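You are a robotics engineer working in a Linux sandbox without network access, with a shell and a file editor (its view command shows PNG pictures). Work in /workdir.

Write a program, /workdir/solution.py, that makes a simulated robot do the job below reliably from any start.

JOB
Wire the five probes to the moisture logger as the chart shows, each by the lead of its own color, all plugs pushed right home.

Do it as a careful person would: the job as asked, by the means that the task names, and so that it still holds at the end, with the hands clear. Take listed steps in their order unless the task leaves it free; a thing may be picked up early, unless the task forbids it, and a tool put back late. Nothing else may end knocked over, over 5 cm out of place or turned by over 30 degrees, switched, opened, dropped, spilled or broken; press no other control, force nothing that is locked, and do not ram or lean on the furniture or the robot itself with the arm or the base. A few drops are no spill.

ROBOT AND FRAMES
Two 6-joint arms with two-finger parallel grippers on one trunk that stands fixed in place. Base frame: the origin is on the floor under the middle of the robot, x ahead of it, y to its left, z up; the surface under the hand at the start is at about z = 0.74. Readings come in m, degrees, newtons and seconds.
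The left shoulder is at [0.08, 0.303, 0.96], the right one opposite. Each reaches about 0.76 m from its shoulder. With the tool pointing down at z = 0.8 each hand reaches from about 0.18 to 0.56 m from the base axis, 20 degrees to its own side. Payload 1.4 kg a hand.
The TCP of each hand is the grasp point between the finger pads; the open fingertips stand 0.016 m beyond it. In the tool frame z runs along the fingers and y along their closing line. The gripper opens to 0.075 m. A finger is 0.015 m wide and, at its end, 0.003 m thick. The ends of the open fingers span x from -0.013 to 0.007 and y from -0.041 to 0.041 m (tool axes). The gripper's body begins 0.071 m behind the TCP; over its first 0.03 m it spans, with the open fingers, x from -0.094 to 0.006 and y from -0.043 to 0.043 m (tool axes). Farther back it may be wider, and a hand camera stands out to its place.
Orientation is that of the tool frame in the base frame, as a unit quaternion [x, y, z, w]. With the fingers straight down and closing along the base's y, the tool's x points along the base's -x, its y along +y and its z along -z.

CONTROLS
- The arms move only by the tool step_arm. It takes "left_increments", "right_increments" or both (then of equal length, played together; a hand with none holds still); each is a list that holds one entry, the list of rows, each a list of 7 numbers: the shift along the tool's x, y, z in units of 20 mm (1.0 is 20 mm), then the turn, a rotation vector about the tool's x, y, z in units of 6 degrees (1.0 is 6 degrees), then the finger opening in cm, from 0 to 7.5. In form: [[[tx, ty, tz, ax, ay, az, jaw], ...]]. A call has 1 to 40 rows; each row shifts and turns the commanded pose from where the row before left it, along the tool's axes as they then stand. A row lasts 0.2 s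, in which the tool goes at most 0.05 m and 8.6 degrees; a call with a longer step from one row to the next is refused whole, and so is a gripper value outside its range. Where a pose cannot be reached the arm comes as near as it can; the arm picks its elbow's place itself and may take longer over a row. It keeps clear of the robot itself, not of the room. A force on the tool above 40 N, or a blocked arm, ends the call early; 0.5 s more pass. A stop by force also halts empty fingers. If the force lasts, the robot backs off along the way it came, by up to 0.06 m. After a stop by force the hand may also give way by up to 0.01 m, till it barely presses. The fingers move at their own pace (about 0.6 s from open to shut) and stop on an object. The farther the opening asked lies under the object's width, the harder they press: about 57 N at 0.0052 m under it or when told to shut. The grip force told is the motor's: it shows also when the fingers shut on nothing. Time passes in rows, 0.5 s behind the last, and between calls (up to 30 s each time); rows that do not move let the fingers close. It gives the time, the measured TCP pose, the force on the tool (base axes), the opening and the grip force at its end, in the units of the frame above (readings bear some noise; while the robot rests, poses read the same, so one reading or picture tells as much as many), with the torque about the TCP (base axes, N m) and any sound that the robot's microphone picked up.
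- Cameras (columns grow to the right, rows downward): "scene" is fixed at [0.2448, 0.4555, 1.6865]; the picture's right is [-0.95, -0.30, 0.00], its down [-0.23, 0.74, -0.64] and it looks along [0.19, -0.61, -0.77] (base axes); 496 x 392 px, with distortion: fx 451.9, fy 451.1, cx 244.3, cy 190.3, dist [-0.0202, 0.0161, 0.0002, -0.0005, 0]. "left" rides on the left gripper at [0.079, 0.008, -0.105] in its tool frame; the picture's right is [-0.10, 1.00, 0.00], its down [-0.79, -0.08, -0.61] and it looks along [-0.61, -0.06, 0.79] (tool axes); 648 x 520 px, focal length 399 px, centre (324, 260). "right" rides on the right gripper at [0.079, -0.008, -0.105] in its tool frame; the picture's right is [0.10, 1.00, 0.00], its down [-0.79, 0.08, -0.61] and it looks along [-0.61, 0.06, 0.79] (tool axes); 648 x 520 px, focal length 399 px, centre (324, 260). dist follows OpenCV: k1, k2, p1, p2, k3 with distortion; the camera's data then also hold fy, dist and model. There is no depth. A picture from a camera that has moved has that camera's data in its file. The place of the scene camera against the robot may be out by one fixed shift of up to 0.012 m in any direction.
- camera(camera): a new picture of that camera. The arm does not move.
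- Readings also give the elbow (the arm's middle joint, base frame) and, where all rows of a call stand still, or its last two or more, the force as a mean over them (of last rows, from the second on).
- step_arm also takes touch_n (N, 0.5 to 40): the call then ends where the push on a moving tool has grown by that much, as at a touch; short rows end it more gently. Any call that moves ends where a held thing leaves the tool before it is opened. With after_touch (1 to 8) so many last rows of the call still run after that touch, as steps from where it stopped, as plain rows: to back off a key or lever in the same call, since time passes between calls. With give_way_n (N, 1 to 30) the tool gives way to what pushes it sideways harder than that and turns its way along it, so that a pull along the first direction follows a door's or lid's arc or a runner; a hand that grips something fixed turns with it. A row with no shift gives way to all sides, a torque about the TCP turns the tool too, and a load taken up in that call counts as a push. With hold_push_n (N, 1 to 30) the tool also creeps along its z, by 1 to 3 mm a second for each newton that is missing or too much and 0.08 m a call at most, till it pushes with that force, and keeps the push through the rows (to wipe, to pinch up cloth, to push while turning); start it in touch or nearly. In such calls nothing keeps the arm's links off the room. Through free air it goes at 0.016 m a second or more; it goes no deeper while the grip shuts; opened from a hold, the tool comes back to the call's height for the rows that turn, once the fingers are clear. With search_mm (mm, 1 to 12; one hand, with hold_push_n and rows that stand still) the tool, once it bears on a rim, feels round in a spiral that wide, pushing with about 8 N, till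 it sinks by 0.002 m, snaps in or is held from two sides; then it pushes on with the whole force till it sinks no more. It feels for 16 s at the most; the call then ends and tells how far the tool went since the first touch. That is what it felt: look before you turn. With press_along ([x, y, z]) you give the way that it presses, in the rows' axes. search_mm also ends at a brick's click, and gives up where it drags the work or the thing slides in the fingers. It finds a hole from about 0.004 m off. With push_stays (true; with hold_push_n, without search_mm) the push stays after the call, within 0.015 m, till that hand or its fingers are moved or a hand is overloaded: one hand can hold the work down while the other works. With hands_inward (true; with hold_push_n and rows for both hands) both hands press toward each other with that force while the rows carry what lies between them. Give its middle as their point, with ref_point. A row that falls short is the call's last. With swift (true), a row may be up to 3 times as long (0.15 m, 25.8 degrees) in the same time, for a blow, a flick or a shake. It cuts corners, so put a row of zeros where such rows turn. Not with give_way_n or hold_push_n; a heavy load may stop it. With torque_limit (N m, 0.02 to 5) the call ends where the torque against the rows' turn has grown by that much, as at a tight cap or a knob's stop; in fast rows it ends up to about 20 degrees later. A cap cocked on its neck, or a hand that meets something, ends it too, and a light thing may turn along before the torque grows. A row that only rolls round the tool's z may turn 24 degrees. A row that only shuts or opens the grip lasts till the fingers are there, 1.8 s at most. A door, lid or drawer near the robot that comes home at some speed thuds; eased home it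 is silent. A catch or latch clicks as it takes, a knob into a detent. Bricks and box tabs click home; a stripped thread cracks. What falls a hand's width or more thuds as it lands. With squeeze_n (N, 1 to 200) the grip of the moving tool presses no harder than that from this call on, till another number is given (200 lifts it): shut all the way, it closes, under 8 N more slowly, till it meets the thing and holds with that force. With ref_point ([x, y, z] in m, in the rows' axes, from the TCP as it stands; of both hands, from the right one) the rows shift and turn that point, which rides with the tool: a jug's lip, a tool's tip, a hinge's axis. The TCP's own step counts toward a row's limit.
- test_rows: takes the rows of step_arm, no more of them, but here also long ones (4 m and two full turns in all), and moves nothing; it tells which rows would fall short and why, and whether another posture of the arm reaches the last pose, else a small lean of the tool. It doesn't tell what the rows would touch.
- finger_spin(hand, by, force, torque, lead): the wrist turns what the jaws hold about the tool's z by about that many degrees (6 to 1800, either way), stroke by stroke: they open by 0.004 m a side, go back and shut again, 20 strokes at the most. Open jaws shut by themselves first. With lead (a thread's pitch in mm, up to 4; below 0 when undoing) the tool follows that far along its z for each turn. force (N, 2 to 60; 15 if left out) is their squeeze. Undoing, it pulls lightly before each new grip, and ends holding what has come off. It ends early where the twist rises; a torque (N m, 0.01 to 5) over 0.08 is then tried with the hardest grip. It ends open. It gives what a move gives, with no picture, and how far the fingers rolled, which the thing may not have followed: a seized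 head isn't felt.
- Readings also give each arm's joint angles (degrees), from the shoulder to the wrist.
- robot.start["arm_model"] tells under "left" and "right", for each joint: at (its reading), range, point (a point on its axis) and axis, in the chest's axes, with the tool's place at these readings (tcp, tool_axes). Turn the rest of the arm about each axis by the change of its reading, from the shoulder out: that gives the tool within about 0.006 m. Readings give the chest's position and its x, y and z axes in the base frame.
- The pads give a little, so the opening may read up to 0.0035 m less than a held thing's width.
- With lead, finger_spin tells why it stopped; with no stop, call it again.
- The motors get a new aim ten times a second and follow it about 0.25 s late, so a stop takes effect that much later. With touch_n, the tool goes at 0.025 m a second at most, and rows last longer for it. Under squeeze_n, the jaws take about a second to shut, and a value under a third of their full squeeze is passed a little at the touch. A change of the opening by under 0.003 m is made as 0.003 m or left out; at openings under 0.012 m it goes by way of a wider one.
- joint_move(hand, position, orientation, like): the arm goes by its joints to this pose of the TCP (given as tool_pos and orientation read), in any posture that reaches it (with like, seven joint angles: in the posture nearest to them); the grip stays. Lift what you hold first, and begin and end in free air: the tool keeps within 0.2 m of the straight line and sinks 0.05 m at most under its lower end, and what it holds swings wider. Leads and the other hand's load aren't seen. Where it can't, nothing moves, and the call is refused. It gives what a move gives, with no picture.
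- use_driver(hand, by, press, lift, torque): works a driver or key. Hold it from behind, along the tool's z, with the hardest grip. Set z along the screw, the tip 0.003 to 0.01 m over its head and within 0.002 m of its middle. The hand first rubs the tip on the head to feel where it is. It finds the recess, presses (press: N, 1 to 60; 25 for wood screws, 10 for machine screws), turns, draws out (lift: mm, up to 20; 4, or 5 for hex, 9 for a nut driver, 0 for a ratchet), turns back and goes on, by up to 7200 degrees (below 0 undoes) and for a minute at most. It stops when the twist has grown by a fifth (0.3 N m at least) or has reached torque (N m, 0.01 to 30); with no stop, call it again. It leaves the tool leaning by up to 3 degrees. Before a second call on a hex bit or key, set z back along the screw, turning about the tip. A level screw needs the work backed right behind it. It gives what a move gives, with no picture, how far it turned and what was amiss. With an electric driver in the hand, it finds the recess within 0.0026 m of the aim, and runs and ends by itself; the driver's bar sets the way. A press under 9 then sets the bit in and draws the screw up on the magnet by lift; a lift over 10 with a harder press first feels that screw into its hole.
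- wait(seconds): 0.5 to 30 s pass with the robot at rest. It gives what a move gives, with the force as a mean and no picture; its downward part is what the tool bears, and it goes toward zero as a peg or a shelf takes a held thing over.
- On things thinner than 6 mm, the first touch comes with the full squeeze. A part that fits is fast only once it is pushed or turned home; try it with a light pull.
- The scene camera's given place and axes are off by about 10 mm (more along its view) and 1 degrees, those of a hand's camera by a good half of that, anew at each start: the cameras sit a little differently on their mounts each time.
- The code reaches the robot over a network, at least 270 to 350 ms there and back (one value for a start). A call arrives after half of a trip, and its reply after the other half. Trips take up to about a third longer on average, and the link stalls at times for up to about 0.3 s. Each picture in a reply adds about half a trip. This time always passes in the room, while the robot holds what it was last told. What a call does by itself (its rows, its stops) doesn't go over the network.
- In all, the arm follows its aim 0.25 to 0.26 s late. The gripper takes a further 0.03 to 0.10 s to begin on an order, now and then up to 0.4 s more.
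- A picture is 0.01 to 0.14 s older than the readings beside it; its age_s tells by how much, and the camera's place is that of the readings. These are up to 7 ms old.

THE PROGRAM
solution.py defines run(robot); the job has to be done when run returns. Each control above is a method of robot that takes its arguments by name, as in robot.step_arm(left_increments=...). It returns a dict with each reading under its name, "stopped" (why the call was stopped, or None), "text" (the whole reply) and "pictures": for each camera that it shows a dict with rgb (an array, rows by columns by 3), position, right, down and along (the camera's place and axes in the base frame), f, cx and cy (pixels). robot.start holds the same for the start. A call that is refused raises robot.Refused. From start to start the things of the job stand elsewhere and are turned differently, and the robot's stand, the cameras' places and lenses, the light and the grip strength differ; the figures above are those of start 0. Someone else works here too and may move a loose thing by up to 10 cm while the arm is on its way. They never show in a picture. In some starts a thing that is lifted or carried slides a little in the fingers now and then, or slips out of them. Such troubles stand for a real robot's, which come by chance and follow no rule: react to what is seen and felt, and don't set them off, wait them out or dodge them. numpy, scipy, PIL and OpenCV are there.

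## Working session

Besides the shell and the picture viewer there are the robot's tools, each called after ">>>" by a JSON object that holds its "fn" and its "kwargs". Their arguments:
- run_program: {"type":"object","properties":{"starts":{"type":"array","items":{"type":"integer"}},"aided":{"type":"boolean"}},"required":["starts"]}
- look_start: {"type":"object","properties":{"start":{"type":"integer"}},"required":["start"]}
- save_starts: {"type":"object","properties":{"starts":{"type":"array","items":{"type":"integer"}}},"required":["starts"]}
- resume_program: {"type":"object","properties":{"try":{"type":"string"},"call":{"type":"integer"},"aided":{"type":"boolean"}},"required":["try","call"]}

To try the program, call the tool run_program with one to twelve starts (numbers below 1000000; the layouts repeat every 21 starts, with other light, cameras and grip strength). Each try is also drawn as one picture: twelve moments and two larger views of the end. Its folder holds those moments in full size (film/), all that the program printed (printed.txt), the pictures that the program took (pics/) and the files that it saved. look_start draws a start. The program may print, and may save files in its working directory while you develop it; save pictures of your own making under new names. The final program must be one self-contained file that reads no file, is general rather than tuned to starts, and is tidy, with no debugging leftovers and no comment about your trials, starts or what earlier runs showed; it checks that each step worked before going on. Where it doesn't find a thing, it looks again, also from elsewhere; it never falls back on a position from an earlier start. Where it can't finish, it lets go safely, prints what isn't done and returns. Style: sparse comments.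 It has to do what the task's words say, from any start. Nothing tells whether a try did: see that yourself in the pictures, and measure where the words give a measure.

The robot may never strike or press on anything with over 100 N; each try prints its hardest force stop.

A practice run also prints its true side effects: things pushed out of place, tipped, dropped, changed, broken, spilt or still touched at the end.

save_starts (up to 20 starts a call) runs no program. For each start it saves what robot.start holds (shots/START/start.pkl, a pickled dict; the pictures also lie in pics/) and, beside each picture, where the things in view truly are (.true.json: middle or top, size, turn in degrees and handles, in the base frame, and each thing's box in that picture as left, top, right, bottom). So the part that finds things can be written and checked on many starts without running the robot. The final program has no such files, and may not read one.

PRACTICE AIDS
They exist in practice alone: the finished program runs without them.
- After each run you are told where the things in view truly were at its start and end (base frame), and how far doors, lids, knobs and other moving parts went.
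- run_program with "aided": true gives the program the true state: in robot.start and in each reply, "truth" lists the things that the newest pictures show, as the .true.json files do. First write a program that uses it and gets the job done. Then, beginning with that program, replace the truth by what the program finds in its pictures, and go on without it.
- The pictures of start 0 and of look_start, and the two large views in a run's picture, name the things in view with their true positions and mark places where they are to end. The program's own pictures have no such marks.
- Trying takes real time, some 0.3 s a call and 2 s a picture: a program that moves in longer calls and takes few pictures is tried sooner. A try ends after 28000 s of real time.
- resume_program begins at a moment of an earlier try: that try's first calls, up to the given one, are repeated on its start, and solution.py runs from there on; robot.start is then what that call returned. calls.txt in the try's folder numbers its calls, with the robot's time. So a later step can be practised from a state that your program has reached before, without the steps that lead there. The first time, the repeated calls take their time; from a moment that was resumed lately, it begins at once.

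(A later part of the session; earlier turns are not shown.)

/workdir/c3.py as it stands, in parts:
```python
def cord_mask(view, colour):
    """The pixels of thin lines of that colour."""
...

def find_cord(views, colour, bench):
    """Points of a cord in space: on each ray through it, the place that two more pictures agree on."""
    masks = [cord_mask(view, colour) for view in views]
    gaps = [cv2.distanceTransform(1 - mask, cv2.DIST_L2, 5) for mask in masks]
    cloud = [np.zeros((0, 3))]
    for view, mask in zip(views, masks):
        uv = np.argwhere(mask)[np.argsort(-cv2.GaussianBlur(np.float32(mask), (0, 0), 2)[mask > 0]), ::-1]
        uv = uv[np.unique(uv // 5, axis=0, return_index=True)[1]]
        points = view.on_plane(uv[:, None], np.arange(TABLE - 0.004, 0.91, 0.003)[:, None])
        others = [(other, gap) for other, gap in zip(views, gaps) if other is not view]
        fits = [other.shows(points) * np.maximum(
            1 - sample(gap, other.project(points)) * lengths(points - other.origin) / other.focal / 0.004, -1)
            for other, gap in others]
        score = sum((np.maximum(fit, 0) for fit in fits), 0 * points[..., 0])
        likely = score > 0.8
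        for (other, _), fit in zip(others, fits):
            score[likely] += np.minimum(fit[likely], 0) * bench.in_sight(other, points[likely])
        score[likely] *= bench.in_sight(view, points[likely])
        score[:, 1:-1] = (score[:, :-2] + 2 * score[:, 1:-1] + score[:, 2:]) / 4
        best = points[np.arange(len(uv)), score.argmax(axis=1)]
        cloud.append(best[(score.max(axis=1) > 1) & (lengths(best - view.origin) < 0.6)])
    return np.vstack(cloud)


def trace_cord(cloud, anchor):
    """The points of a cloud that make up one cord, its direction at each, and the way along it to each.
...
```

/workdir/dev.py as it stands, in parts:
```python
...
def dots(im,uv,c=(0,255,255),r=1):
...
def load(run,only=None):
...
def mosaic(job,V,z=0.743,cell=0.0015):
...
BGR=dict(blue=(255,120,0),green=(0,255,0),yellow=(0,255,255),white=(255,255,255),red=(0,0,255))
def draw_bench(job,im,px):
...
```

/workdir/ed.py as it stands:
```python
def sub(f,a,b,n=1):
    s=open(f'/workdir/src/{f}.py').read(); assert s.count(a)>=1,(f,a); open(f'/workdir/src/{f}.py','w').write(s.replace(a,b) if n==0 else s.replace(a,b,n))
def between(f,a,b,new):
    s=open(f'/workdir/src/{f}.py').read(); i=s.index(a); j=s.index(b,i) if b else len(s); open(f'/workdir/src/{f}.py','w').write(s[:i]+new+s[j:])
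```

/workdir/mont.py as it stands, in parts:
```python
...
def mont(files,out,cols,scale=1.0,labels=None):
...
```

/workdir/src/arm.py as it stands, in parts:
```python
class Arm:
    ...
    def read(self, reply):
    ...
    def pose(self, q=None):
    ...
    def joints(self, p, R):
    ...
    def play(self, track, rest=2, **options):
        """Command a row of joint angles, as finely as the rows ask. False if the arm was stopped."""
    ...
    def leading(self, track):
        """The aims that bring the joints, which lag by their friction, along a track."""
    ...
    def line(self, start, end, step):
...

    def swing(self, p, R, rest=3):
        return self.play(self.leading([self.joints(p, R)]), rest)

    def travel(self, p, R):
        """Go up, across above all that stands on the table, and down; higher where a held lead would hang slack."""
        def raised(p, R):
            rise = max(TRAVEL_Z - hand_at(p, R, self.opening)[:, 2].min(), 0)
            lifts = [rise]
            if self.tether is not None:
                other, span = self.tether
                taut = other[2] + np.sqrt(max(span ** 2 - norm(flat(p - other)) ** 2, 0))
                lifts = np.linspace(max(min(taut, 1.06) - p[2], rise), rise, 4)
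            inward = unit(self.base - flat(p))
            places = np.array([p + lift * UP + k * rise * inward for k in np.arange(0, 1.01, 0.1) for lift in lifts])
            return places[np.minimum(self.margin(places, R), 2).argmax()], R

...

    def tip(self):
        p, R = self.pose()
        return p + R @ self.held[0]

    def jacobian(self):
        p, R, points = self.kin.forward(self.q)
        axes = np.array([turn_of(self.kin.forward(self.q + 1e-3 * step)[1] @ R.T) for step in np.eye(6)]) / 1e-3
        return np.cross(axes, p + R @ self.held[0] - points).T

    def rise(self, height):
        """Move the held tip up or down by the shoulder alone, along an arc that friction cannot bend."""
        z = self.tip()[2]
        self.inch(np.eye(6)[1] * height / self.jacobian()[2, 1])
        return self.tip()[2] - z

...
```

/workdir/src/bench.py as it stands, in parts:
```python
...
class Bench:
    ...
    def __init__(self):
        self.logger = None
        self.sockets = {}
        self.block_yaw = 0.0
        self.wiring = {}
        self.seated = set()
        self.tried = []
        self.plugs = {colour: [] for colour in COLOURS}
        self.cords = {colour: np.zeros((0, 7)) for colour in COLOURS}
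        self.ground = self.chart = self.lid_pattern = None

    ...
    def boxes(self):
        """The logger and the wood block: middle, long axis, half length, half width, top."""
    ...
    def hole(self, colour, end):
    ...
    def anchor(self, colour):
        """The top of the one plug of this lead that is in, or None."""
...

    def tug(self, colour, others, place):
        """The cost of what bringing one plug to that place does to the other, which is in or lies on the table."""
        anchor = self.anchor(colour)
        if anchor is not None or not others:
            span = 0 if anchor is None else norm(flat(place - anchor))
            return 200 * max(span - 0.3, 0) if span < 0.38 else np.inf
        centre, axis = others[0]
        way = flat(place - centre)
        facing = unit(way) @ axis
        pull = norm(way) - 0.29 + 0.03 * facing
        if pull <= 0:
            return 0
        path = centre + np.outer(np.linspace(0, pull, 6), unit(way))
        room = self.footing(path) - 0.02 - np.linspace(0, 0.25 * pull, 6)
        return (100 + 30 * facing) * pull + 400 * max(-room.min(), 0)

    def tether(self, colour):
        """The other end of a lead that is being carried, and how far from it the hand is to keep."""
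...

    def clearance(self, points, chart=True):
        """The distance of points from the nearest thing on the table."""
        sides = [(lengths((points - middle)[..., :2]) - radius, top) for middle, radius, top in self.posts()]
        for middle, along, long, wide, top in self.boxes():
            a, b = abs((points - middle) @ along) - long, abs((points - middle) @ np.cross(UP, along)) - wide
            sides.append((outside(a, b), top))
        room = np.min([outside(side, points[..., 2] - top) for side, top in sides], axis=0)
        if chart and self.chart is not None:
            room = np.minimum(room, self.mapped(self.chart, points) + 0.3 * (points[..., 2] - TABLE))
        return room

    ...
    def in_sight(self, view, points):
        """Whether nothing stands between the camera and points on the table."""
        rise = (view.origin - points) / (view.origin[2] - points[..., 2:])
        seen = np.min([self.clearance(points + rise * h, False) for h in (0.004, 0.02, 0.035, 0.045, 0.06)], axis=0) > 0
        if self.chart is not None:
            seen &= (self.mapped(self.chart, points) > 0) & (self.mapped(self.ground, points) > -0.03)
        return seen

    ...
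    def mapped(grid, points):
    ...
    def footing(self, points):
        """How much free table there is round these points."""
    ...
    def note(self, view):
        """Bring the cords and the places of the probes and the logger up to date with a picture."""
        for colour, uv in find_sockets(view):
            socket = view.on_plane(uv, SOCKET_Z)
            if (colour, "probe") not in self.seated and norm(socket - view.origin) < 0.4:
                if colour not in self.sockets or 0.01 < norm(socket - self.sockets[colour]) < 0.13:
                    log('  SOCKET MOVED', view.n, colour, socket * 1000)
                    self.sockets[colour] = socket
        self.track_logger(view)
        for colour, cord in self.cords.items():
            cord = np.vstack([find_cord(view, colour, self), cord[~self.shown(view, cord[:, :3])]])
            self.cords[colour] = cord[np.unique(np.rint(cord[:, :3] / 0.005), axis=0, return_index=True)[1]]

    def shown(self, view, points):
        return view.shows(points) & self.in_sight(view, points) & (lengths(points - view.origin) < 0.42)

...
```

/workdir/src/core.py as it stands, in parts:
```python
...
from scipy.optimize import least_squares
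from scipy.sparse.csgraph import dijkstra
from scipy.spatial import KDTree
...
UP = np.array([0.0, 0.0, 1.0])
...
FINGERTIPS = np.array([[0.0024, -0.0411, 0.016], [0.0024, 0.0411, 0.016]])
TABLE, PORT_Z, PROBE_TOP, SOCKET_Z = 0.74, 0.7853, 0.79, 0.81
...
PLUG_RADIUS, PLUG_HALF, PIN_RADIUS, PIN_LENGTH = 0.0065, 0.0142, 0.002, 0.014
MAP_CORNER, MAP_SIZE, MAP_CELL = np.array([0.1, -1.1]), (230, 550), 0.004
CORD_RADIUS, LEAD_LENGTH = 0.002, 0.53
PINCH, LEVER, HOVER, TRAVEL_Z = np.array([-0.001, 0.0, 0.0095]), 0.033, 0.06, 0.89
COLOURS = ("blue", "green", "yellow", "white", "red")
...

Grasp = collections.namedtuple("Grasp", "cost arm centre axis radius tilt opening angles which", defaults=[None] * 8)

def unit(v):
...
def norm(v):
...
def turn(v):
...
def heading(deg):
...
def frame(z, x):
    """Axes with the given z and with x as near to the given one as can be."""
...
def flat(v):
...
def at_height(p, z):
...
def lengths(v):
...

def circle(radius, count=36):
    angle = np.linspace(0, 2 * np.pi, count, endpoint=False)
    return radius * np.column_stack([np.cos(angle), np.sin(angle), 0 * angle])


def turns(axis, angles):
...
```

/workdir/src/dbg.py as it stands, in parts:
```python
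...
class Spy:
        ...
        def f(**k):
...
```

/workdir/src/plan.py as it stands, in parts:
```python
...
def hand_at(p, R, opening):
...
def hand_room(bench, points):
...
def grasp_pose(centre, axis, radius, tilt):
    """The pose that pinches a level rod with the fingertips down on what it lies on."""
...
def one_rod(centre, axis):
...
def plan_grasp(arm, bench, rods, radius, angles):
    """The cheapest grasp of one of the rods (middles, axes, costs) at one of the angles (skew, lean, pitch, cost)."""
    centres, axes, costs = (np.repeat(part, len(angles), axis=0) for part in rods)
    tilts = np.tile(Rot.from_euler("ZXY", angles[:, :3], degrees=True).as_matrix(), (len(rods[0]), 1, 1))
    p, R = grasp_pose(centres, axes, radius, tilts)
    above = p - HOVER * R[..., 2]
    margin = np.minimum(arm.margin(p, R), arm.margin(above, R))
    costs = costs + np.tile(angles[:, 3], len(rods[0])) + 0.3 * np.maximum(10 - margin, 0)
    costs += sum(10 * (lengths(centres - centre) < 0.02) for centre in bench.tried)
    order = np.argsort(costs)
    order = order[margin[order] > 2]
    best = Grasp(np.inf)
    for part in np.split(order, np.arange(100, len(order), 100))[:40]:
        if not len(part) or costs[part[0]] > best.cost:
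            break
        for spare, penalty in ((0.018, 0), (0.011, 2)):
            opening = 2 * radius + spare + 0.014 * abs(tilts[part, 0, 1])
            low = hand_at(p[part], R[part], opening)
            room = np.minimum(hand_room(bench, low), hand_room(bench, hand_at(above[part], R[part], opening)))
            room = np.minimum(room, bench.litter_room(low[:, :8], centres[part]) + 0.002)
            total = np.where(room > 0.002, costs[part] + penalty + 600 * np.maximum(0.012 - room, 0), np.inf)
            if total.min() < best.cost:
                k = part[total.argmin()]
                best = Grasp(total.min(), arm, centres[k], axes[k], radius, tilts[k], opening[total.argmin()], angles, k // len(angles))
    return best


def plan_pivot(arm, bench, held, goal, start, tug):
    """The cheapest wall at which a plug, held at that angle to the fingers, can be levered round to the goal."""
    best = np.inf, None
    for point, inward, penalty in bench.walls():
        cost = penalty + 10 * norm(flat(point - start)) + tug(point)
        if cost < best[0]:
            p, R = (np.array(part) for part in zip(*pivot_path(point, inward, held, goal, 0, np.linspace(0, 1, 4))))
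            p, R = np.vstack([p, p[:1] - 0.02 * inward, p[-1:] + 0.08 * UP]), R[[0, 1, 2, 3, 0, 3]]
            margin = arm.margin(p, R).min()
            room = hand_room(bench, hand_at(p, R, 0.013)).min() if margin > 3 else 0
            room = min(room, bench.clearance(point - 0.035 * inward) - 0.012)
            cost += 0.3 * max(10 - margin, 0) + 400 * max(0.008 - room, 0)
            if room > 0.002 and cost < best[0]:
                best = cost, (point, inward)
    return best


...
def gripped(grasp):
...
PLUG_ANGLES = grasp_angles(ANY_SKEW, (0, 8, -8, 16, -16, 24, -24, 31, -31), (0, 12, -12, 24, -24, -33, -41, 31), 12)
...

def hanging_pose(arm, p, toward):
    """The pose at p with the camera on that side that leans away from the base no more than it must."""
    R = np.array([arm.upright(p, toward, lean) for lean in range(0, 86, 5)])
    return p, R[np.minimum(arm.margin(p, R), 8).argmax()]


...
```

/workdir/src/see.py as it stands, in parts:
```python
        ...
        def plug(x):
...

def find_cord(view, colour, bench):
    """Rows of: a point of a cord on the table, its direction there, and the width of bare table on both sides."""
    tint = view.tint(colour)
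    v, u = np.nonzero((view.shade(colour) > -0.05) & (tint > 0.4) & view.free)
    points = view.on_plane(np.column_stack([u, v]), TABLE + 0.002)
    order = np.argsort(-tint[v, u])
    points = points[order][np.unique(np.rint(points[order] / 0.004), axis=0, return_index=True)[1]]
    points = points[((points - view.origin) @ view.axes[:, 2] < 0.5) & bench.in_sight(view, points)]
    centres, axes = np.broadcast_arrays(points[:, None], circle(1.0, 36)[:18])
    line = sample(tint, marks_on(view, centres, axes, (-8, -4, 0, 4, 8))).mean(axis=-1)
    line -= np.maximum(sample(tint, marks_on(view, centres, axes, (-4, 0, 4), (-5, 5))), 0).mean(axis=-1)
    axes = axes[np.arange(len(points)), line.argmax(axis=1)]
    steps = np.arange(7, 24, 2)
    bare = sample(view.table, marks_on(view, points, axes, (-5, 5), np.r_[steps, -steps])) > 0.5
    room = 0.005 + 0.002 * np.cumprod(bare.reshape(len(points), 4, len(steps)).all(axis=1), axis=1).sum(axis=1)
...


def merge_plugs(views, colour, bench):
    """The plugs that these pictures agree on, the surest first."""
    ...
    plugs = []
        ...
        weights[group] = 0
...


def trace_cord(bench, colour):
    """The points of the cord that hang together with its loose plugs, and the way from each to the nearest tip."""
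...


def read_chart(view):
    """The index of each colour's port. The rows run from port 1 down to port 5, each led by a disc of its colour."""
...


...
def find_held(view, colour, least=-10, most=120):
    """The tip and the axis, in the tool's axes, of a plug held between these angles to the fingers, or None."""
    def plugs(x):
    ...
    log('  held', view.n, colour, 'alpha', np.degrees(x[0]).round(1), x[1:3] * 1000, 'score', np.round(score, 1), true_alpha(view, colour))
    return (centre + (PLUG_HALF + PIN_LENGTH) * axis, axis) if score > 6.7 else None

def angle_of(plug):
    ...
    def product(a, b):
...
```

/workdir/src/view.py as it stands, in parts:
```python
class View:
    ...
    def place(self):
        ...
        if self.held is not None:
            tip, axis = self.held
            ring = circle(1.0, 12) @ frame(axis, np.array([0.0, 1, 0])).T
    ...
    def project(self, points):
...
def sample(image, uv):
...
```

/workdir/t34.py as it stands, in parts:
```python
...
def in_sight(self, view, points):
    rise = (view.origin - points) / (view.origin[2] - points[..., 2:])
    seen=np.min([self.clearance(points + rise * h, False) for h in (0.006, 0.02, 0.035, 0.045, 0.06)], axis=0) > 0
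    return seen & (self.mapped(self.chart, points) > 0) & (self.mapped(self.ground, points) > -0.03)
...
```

```bash
cd /workdir && cp -r src old/src_021 && python3 - <<'E'
from ed import *
sub('core','from scipy.sparse.csgraph import dijkstra','from scipy.sparse.csgraph import dijkstra, minimum_spanning_tree')
sub('core','CORD_RADIUS, LEAD_LENGTH = 0.002, 0.53','CORD_RADIUS, CORD_LENGTH, LEAD_LENGTH = 0.002, 0.426, 0.53')
sub('core','PINCH, LEVER, HOVER, TRAVEL_Z = np.array([-0.001, 0.0, 0.0095]), 0.033, 0.06, 0.89','PINCH, LEVER, HOVER, TRAVEL_Z, HOIST_Z = np.array([-0.001, 0.0, 0.0095]), 0.033, 0.06, 0.89, 1.39')
sub('core','''def circle(''','''def shortfall(value, wanted):
    return np.maximum(wanted - value, 0)


def distances(points, others):
    return KDTree(np.vstack([*others, [9, 9, 9]])).query(points)[0]


def circle(''')
# arm
sub('arm','''    def tip(self):
        p, R = self.pose()
        return p + R @ self.held[0]
''','''    def tip(self, pose=None):
        """The tip of the held plug, or else of the fingers."""
        p, R = pose or self.pose()
        return p + R @ (FINGERTIPS.mean(axis=0) if self.held is None else self.held[0])
''')
sub('arm','np.cross(axes, p + R @ self.held[0] - points).T','np.cross(axes, self.tip((p, R)) - points).T')
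sub('arm','''                other, span = self.tether
                taut = other[2] + np.sqrt(max(span ** 2 - norm(flat(p - other)) ** 2, 0))
''','''                taut = self.tether[2] + np.sqrt(max(0.3 ** 2 - norm(flat(p - self.tether)) ** 2, 0))
''')
sub('arm','''    def swing(self, p, R, rest=3):
        return self.play(self.leading([self.joints(p, R)]), rest)

''','')
sub('arm','Move the held tip up or down','Move the tip up or down')
# see
between('see','def find_cord(view, colour, bench):','def merge_plugs','')
c3=open('c3.py').read()
c3=c3.replace('def find_cord(views, colour, bench):','def find_cord(views, colour, bench, top=0.93):').replace('np.arange(TABLE - 0.004, 0.91, 0.003)','np.arange(TABLE - 0.004, top, 0.003)')
between('see','def trace_cord(bench, colour):','def read_chart',c3+'''

def cord_shift(view, colour, points, across):
    """How far these points of a cord must move across to lie on it in the picture, or None if it is not there."""
    shifts = np.arange(-0.018, 0.0181, 0.0005)
    uv = view.project(points + np.multiply.outer(shifts, across)[:, None])
    score = sample(cv2.GaussianBlur(np.float32(cord_mask(view, colour)), (0, 0), 2), uv).mean(axis=1) - 12 * abs(shifts)
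    return shifts[score.argmax()] if score.max() > 0.25 else None


''')
sub('see','''    """The tip and the axis, in the tool's axes, of a plug held between these angles to the fingers, or None."""''','''    """The tip, the axis (in the tool's axes) and the score of a plug held between these angles to the fingers, or None."""''')
sub('see','return (centre + (PLUG_HALF + PIN_LENGTH) * axis, axis) if score > 6.7 else None','return (centre + (PLUG_HALF + PIN_LENGTH) * axis, axis, score) if score > 6.7 else None')
sub('view','tip, axis = self.held','tip, axis = self.held[:2]')
# bench
sub('bench','''        self.cords = {colour: np.zeros((0, 7)) for colour in COLOURS}
''','''        self.cords = {colour: np.zeros((0, 3)) for colour in COLOURS}
        self.places = {colour: [] for colour in COLOURS}
        self.laid = {}
''')
between('bench','    def tug(self','    def clearance','''    def tug(self, colour, place):
        """The cost of the pull on the seated plug of a lead when the other is brought to that place."""
        span = 0 if self.anchor(colour) is None else norm(flat(place - self.anchor(colour)))
        return 200 * max(span - 0.3, 0) if span < 0.38 else np.inf

    def expect(self, colour, *places):
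        """Forget how a lead lay, and note where to look for it."""
        self.plugs[colour], self.cords[colour] = [], np.zeros((0, 3))
        self.places[colour] = [at_height(place, TABLE) for place in places]
        self.laid.pop(colour, None)

    def lead_room(self, colour, points):
        """The distance of points from the other leads."""
        others = [c for c in COLOURS if c != colour]
        plugs = [centre + np.outer([-0.02, 0, 0.02], axis) for c in others for centre, axis in self.plugs[c]]
        return np.minimum(distances(points, [self.cords[c] for c in others]), distances(points, plugs) - 0.01)

''')
sub('bench','for h in (0.004, 0.02,','for h in (0.006, 0.02,')
sub('bench','"""Whether nothing stands between the camera and points on the table."""','"""Whether nothing stands between the camera and these points."""')
sub('bench','''        """Bring the cords and the places of the probes and the logger up to date with a picture."""''','''        """Bring the places of the probes and the logger up to date with a picture."""''')
between('bench','        for colour, cord in self.cords.items():','\n    def shown','')
E
cat > t35.py <<'E'
from dev import *
ims=[]
for s in (0,5,9):
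    job,V=load(f'021_start{s}',set(range(0,75)))
    b=job.bench; b.seated=set(); 
    ck=sorted(glob.glob(f'runs/021_start{s}/ck*.pkl'),key=lambda f:int(f.split('ck')[-1][:-4]))[0]
    S=pickle.load(open(ck,'rb')); b.__dict__.update(S['bench']); V=[v for v in V if v.n<S['n']-1]
    im,px=mosaic(job,V); draw_bench(job,im,px); t=time.time()
    for c in COLOURS:
        P=find_cord(V,c,b,TABLE+0.009); N,A,W=trace_cord(P,None); dots(im,px(P),(255,0,255),0.6); dots(im,px(N),BGR[c],1.5); print(s,c,len(V),len(P),len(N),W.max(initial=0).round(2),round(time.time()-t,1))
    ims.append(im)
mont(ims,'v/a.png',1,0.9,['0','5','9'])
E
python3 t35.py
```

```text
0 blue 20 690 124 0.25 0.9
0 green 20 1315 236 0.47 1.9
0 yellow 20 2212 313 0.46 3.2
0 white 20 948 148 0.34 5.4
0 red 20 140 21 0.11 6.3
5 blue 20 501 123 0.35 0.9
5 green 20 951 153 0.4 1.8
5 yellow 20 2546 328 0.43 3.2
5 white 20 953 166 0.37 5.7
5 red 20 216 19 0.13 6.6
9 blue 21 322 47 0.15 0.9
9 green 21 1552 138 0.46 2.0
9 yellow 21 2212 292 0.46 3.3
9 white 21 930 125 0.46 5.8
9 red 21 531 107 0.31 6.8
```

View /workdir/v/a.png

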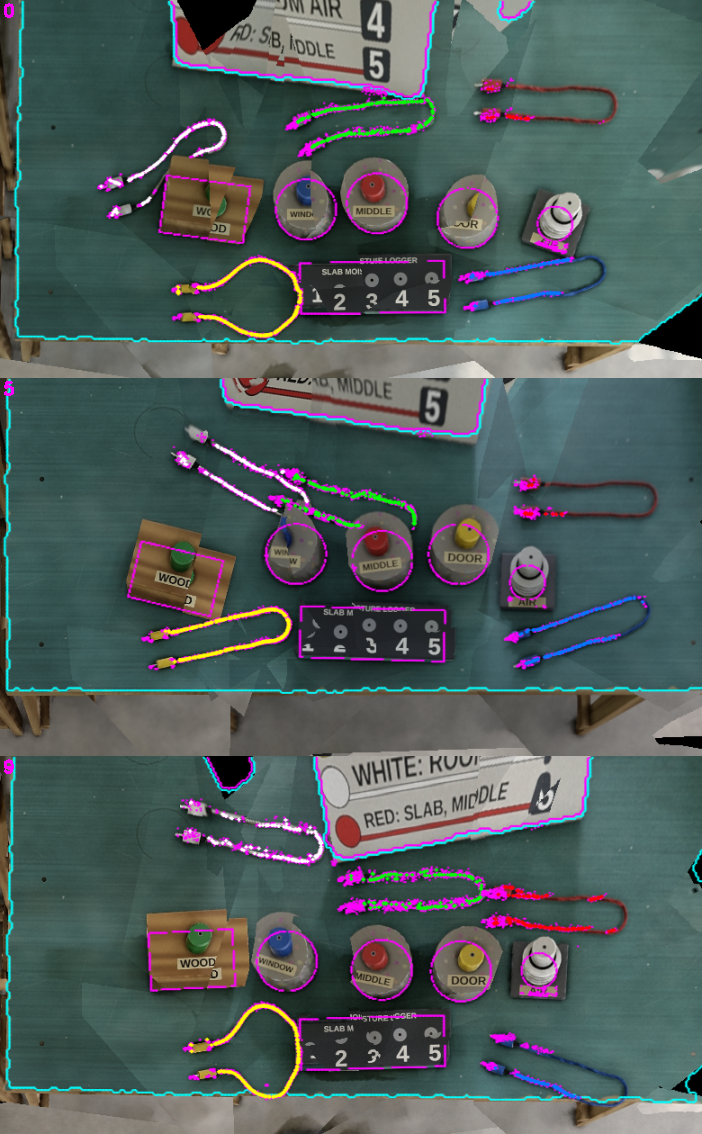

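```bash
cd /workdir && python3 - <<'E'
from ed import *
sub('see','def find_cord(views, colour, bench, top=0.93):\n    """Points of a cord in space: on each ray through it, the place that two more pictures agree on."""','def find_cord(views, colour, bench, top=0.93, least=1.0):\n    """Points of a cord in space: on each ray through it, the place that the other pictures agree on."""')
sub('see','likely = score > 0.8','likely = score > 0.8 * least')
sub('see','(score.max(axis=1) > 1)','(score.max(axis=1) > least)')
sub('plan','costs += sum(10 * (lengths(centres - centre) < 0.02) for centre in bench.tried)','costs += sum(20 * (lengths(centres - centre) < 0.02) for centre in bench.tried)')
sub('plan','''            low = hand_at(p[part], R[part], opening)
''','''            low = hand_at(p[part] + 0.005 * UP * (radius == CORD_RADIUS), R[part], opening)
''')
sub('plan','def plan_pivot(arm, bench, held, goal, start, tug):','def plan_pivot(arm, bench, colour, held, goal, start):')
sub('plan','cost = penalty + 10 * norm(flat(point - start)) + tug(point)','cost = penalty + (30 if colour in bench.laid else 10) * norm(flat(point - start)) + bench.tug(colour, point)')
between('plan','def hanging_pose',None,'''def roll_to(arm, p, toward):
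    """The roll, within the wrist's range, that turns the camera from the base's side to that side."""
    inward = unit(arm.base - flat(p))
    return np.clip(np.arctan2(np.cross(inward, toward)[2], inward @ toward), -1.88, 1.88)


def hanging_pose(arm, p, roll):
    """The pose at p, or nearer to the base if need be, that leans away from the base no more than it must."""
    inward = unit(arm.base - flat(p))
    R = turns(np.cross(UP, inward), np.radians(np.arange(0, 121, 3))) @ frame(-UP, turn(UP * roll) @ inward)
    for back in np.arange(0, 0.3, 0.01):
        margin = arm.margin(p + back * inward, R)
        if margin.max() > 4:
            break
    return p + back * inward, R[np.minimum(margin, 8).argmax()]


def eased(start, end, count):
    return start + np.multiply.outer(0.5 - 0.5 * np.cos(np.linspace(0, np.pi, count + 1)[1:]), end - start)


def lanes(bench, length, gaps, skews, straights=(1,)):
    """Lines of points that lead away from the logger's ends; after a straight part they bend away from the robot."""
    middle, along = bench.boxes()[0][:2]
    back = np.cross(UP, along)
    sign, gap, shift, skew, straight = np.array(list(itertools.product(
        (-1, 1), gaps, np.linspace(-0.06, 0.06, 9), skews, straights))).T[..., None, None]
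    bend = np.radians(skew) + np.clip((np.arange(0, length, LANE_STEP)[:, None] - straight) / 0.07, 0, 1.7)
    steps = LANE_STEP * (sign * np.cos(bend) * along + np.sin(bend) * back)
    tips = middle + sign * (0.12 + gap) * along + shift * back + TABLE * UP
    return tips + np.cumsum(steps, axis=1) - steps


def spot_costs(bench, colour, lines, seats):
    """How awkward it is to plug in a plug that lies pin first at the start of each line.

    seats tells for each arm how awkward the plug's hole is.
    """
    tips, outs, beds = lines[:, 0], (lines[:, 1] - lines[:, 0]) / LANE_STEP, (lines[:, :2] + lines[:, 1:3]) / 2
    tilts = Rot.from_euler("ZY", [(skew, 10) for skew in (0, 20, -20)], degrees=True).as_matrix()
    poses = [grasp_pose(tips + LEVER * outs + PLUG_RADIUS * UP, -outs, PLUG_RADIUS, tilt) for tilt in tilts]
    costs = np.min([min(seat, 30) + np.clip(12 - 0.6 * np.max([arm.margin(*pose) for pose in poses], axis=0), 0, 20)
                    for arm, seat in seats.items()], axis=0)
    costs += 300 * shortfall(bench.footing(beds).min(axis=1), 0.06)
    costs += 300 * shortfall(bench.lead_room(colour, beds).min(axis=1), 0.035)
    return costs + 30 * lengths(flat(tips - bench.hole(colour, "port"))) + 15 * lengths(flat(tips - bench.hole(colour, "probe")))


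def resting_pose(arm, bench, line, plug):
    """The pose and the roll that put a held plug, or else a cord, down at the start of a line; None if there are none."""
    out = unit(line[1] - line[0])
    toward = np.cross(UP, out) * np.sign(out[1]) if plug is None else -out * np.sign(plug[1][0])
    place = line[0] + LEVER * out + 0.02 * UP
    roll = roll_to(arm, place, toward)
    p, R = hanging_pose(arm, place, roll)
    if plug is not None:
        ends = np.array([plug[0], plug[0] - 0.014 * plug[1], plug[0] - 0.045 * plug[1], [0, 0, 0.016]]) @ R[2]
        p[2] = TABLE - np.min(ends - [0, 0.005, 0.005, 0.001])
    if (norm(flat(p - place)) < 0.005 and R[:, 0] @ toward > 0.7 and arm.margin(np.array([p, p + 0.08 * UP]), R).min() > 2
            and hand_room(bench, hand_at(p, R, 0.024)) > 0.004):
        return (p, R), roll
    return None


def plan_place(arm, bench, colour, plug, seats):
    """The best way to put the loose plug of a lead down beside the logger when the other is in."""
    lines = lanes(bench, 0.2, (0.05, 0.08, 0.12, 0.17, 0.23), range(-75, 76, 25))
    costs = spot_costs(bench, colour, lines, seats) + 60 * shortfall(bench.mapped(bench.ground, lines[:, 3:]).min(axis=1), 0.11)
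    best = Lay(np.inf)
    for k in np.argsort(costs):
        if costs[k] > best.cost:
            break
        cost = costs[k] + bench.tug(colour, lines[k, 2])
        rest = resting_pose(arm, bench, lines[k], plug) if cost < best.cost else None
        if rest and cost + 30 * (1 + rest[0][1][2, 2]) < best.cost:
            best = Lay(cost + 30 * (1 + rest[0][1][2, 2]), [rest[0]], rest[1], lines[k, :2])
    return best


def plan_lay(arm, bench, colour, plug, seats):
    """The best way to lay out a whole lead that hangs by one plug, or else by its cord, along the table's front."""
    lines = lanes(bench, LEAD_LENGTH, (0.04, 0.06, 0.09), (-12, 0, 12), (0.2, 0.26, 0.32, 0.38, 0.44))
    heights = LANE_STEP * np.arange(lines.shape[1]) - 0.045
    chords = np.linspace(lines[:, 2], lines[:, -1], 12, axis=1)
    costs = spot_costs(bench, colour, lines, seats)
    for weight, room, wanted in ((300, bench.mapped(bench.ground, lines), 0.07), (200, bench.clearance(lines[:, 3:]), 0.04),
                                 (100, bench.clearance(chords), 0.03), (200, bench.lead_room(colour, lines), 0.04)):
        costs += weight * shortfall(room.min(axis=1), wanted + 0.03 * (plug is None))
    costs += 100 * np.maximum(lengths(lines + np.outer(heights, UP) - arm.kin.point[1]).max(axis=1) - 0.72, 0)
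    for k in np.argsort(costs)[:200]:
        rest = resting_pose(arm, bench, lines[k], plug)
        if rest:
            poses = []
            for point in (lines[k] + np.outer(heights, UP))[:3:-1]:
                tail = -0.055 * unit(lines[k, 0] - lines[k, 1]) if plug is None else hanging_pose(arm, point, rest[1])[1] @ plug[1]
                poses.append(hanging_pose(arm, point + 0.055 * flat(tail), rest[1]))
            return Lay(costs[k], poses + [rest[0]], rest[1], lines[k])
    return Lay(np.inf)


def plan_draw(arm, bench, colour, end, way, side):
    """The best way to lay the loose plug of a seated lead out, when the cord is held so far from the seated plug.

    The loose end leaves the fingers on that side of the tool's x.
    """
    anchor, best = bench.anchor(colour), Lay(np.inf)
    outs = circle(1.0, 72)
    beds = at_height(anchor, TABLE) + np.linspace(0.24, 0.42, 7)[:, None] * outs[:, None]
    costs = 300 * shortfall(bench.footing(beds).min(axis=1), 0.06) + 200 * shortfall(bench.lead_room(colour, beds).min(axis=1), 0.04)
    costs += 15 * lengths(flat(beds[:, 4] - bench.hole(colour, end)))
    for cost, bed, out in zip(costs, beds, outs):
        place = at_height(anchor, TABLE + 0.035) + min(way - 0.09, 0.26) * out
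        roll = roll_to(arm, place, side * out)
        p, R = hanging_pose(arm, place, roll)
        while hand_room(bench, hand_at(p, R, 0.024)) < 0.01:
            p = p + 0.01 * UP
        cost += 200 * norm(flat(p - place)) + 30 * (1 + R[2, 2])
        if cost < best.cost:
            best = Lay(cost, [(p, R)], roll, bed[[3, 5]])
    return best
''')
sub('core','Grasp = collections','Lay = collections.namedtuple("Lay", "cost poses roll line", defaults=[None] * 3)\nGrasp = collections')
sub('core','CORD_RADIUS, CORD_LENGTH, LEAD_LENGTH = 0.002, 0.426, 0.53','CORD_RADIUS, CORD_LENGTH, LEAD_LENGTH, LANE_STEP = 0.002, 0.426, 0.53, 0.025')
sub('plan','tail = -0.055 * unit(lines[k, 0] - lines[k, 1]) if plug is None else hanging_pose(arm, point, rest[1])[1] @ plug[1]\n                poses.append(hanging_pose(arm, point + 0.055 * flat(tail), rest[1]))',
 'ahead = unit(lines[k, 0] - lines[k, 1]) if plug is None else hanging_pose(arm, point, rest[1])[1] @ plug[1]\n                poses.append(hanging_pose(arm, point + 0.055 * flat(ahead), rest[1]))')
E
cat > t36.py <<'E'
from dev import *
import re
def first(run):
    job,V=load(run,set(range(0,75)))
    ck=sorted(glob.glob(f'runs/{run}/ck*.pkl'),key=lambda f:int(f.split('ck')[-1][:-4]))[0]
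    S=pickle.load(open(ck,'rb')); b=job.bench; b.__dict__.update(S['bench']); V=[v for v in V if v.n<S['n']-1]
    for c in COLOURS: b.cords[c]=trace_cord(find_cord(V,c,b,TABLE+0.009,0.6),None)[0]
    return job,V
if __name__=='__main__':
  ims=[]
  for run in sys.argv[1:]:
    job,V=first(run); b=job.bench
    im,px=mosaic(job,V); draw_bench(job,im,px)
    for c in ("yellow", "blue", "green", "red", "white"):
        seats={a:cost for a,(cost,_) in job.seats(c,'port',heading(0)).items()}
        res=[]
        for a in job.arms:
            t=time.time(); g=min([plan_grasp(a,b,one_rod(*pl),PLUG_RADIUS,PLUG_ANGLES) for pl in b.plugs[c]]+[Grasp(np.inf)],key=lambda g:g.cost)
            if g.arm is None: continue
            L=plan_lay(a,b,c,gripped(g),seats)
            if L.poses:
                print(run,c,a.side,'grasp',round(g.cost,1),'angle',round(angle_of(gripped(g))),'lay',round(L.cost,1),'roll',np.degrees(L.roll).round(),'A',L.line[0,:2]*1000,'B',L.line[-1,:2]*1000,'top',L.poses[0][0]*1000,'lean',np.degrees(np.arccos(-L.poses[0][1][2,2])).round(),round(time.time()-t,1))
                res.append((g.cost+L.cost,L))
        if res:
            L=min(res,key=lambda r:r[0])[1]; dots(im,px(L.line),BGR[c],2); dots(im,px(np.array([p for p,_ in L.poses])),BGR[c],0.8)
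        b.expect(c); b.seated|={(c,'port'),(c,'probe')}
    ims.append(im[60:])
  mont(ims,'v/a.png',2,0.8,sys.argv[1:])
E
python3 t36.py 021_start0 021_start2 021_start5 021_start9 019_start15 019_start16
```

```text
021_start0 yellow left grasp 0.0 angle 90 lay 13.8 roll 108.0 A [354.3 -89.2] B [562. 238.] top [ 566.1  184.7 1220. ] lean 54.0 0.1
021_start0 yellow right grasp 0.0 angle -90 lay 19.2 roll -108.0 A [354.3 -89.2] B [562. 238.] top [ 579.   182.5 1220. ] lean 96.0 0.1
021_start0 blue right grasp 0.0 angle 90 lay 13.6 roll 51.0 A [354.3 -89.2] B [562. 238.] top [ 581.2  198.4 1220. ] lean 117.0 0.1
021_start0 green right grasp 1.8 angle 90 lay 16.4 roll 51.0 A [354.3 -89.2] B [562. 238.] top [ 581.2  198.4 1220. ] lean 117.0 0.1
021_start0 red right grasp 4.0 angle -90 lay 11.2 roll 108.0 A [ 358.8 -449.1] B [ 632.1 -702.8] top [ 663.  -660.5 1220. ] lean 93.0 0.1
021_start0 white left grasp 0.8 angle 102 lay 18.4 roll 108.0 A [354.3 -89.2] B [562. 238.] top [ 557.1  187.  1220. ] lean 54.0 0.2
021_start0 white right grasp 12.2 angle -78 lay 12.8 roll 108.0 A [ 358.8 -449.1] B [ 632.1 -702.8] top [ 671.6 -668.  1220. ] lean 102.0 0.1
021_start2 yellow left grasp 0.0 angle 90 lay 14.7 roll 108.0 A [354.8 -95.6] B [573.7 224.2] top [ 575.8  170.9 1220. ] lean 57.0 0.1
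021_start2 yellow right grasp 0.0 angle -90 lay 19.2 roll -108.0 A [354.8 -95.6] B [573.7 224.2] top [ 591.7  170.7 1220. ] lean 99.0 0.1
021_start2 blue right grasp 0.0 angle 90 lay 13.3 roll 50.0 A [354.8 -95.6] B [573.7 224.2] top [ 591.7  184.8 1220. ] lean 117.0 0.1
021_start2 green right grasp 0.4 angle 90 lay 16.7 roll 50.0 A [354.8 -95.6] B [573.7 224.2] top [ 591.7  184.8 1220. ] lean 117.0 0.1
021_start2 red right grasp 1.8 angle -90 lay 9.3 roll 108.0 A [ 362.3 -435.9] B [ 566.9 -765. ] top [ 601.7 -725.8 1220. ] lean 87.0 0.2
021_start2 white left grasp 13.0 angle 123 lay 18.8 roll 108.0 A [354.8 -95.6] B [573.7 224.2] top [ 551.5  183.  1220. ] lean 51.0 0.1
021_start2 white right grasp 10.1 angle -49 lay 11.8 roll 108.0 A [ 362.3 -435.9] B [ 566.9 -765. ] top [ 611.9 -753.5 1220. ] lean 99.0 0.1
021_start5 yellow left grasp 0.0 angle 90 lay 16.8 roll 108.0 A [399.7 -45.8] B [621.  272.3] top [ 626.8  219.5 1220. ] lean 63.0 0.1
021_start5 yellow right grasp 1.2 angle -78 lay 23.7 roll 107.0 A [ 404.5 -386.1] B [ 606.5 -716.8] top [ 646.  -682.4 1220. ] lean 93.0 0.1
021_start5 blue right grasp 0.0 angle 90 lay 18.9 roll -73.0 A [ 404.5 -386.1] B [ 606.5 -716.8] top [ 639.  -675.6 1220. ] lean 96.0 0.1
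021_start5 green right grasp 23.6 angle -49 lay 21.5 roll 107.0 A [ 404.5 -386.1] B [ 606.5 -716.8] top [ 650.4 -701.4 1220. ] lean 105.0 0.1
021_start5 red right grasp 6.5 angle 90 lay 11.4 roll -73.0 A [ 404.5 -386.1] B [ 606.5 -716.8] top [ 639.  -675.6 1220. ] lean 96.0 0.1
021_start9 yellow left grasp 0.0 angle 90 lay 14.2 roll 108.0 A [367.8 -59.1] B [570.4 271.3] top [ 577.2  218.4 1220. ] lean 57.0 0.1
021_start9 yellow right grasp 0.0 angle -90 lay 21.8 roll -108.0 A [367.8 -59.1] B [570.4 271.3] top [ 575.4  203.4 1220. ] lean 105.0 0.1
021_start9 blue right grasp 0.0 angle 90 lay 14.9 roll -62.0 A [ 362.9 -419.4] B [ 583.6 -737.9] top [ 615.7 -701.6 1220. ] lean 93.0 0.1
021_start9 green right grasp 0.4 angle -90 lay 17.0 roll 108.0 A [ 362.9 -419.4] B [ 583.6 -737.9] top [ 615.9 -696.6 1220. ] lean 84.0 0.1
021_start9 red right grasp 1.8 angle 90 lay 7.2 roll -62.0 A [ 362.9 -419.4] B [ 583.6 -737.9] top [ 615.7 -701.6 1220. ] lean 93.0 0.1
021_start9 white left grasp 24.3 angle 105 lay 18.6 roll 108.0 A [367.8 -59.1] B [570.4 271.3] top [ 565.8  220.7 1220. ] lean 54.0 0.1
019_start15 yellow left grasp 0.8 angle -78 lay 22.6 roll 108.0 A [409.1  89.3] B [ 635.6 -206.9] top [ 624.4 -134.9 1220. ] lean 108.0 0.1
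019_start15 blue left grasp 0.0 angle 90 lay 19.3 roll -50.0 A [347.6 116.2] B [ 575.9 -197. ] top [ 601.6 -164.6 1220. ] lean 114.0 0.1
019_start15 blue right grasp 0.0 angle -90 lay 15.6 roll 41.0 A [362.6 117. ] B [ 590.9 -196.2] top [ 600.4 -157.3 1220. ] lean 69.0 0.1
019_start15 green left grasp 1.2 angle 102 lay 21.4 roll -50.0 A [347.6 116.2] B [ 575.9 -197. ] top [ 600.9 -164.5 1220. ] lean 114.0 0.1
019_start15 red left grasp 2.7 angle -102 lay 12.1 roll 108.0 A [347.6 116.2] B [ 575.9 -197. ] top [ 607.3 -156.  1220. ] lean 108.0 0.2
019_start15 red right grasp 9.4 angle -49 lay 9.3 roll 43.0 A [377.6 117.7] B [ 605.9 -195.4] top [ 644.4 -159.4 1220. ] lean 78.0 0.1
019_start15 white left grasp 8.4 angle 78 lay 14.2 roll -50.0 A [347.6 116.2] B [ 575.9 -197. ] top [ 600.4 -165.6 1220. ] lean 114.0 0.1
019_start16 yellow left grasp 0.0 angle 90 lay 17.6 roll 108.0 A [382.1 -40.4] B [550.2 308.7] top [ 561.7  256.5 1220. ] lean 51.0 0.1
019_start16 yellow right grasp 0.0 angle -90 lay 27.2 roll -108.0 A [382.1 -40.4] B [550.2 308.7] top [ 539.5  220.4 1220. ] lean 99.0 0.1
019_start16 blue right grasp 0.4 angle 90 lay 19.1 roll -71.0 A [ 368.3 -400.5] B [ 617.  -678.3] top [ 646.3 -635.3 1220. ] lean 90.0 0.1
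019_start16 green right grasp 1.8 angle 90 lay 21.5 roll -71.0 A [ 368.3 -400.5] B [ 617.  -678.3] top [ 646.3 -635.3 1220. ] lean 90.0 0.2
019_start16 red right grasp 2.6 angle 90 lay 11.4 roll -71.0 A [ 368.3 -400.5] B [ 617.  -678.3] top [ 646.3 -635.3 1220. ] lean 90.0 0.2
019_start16 white left grasp 0.0 angle 90 lay 19.8 roll 108.0 A [382.1 -40.4] B [550.2 308.7] top [ 561.7  256.5 1220. ] lean 51.0 0.2
```

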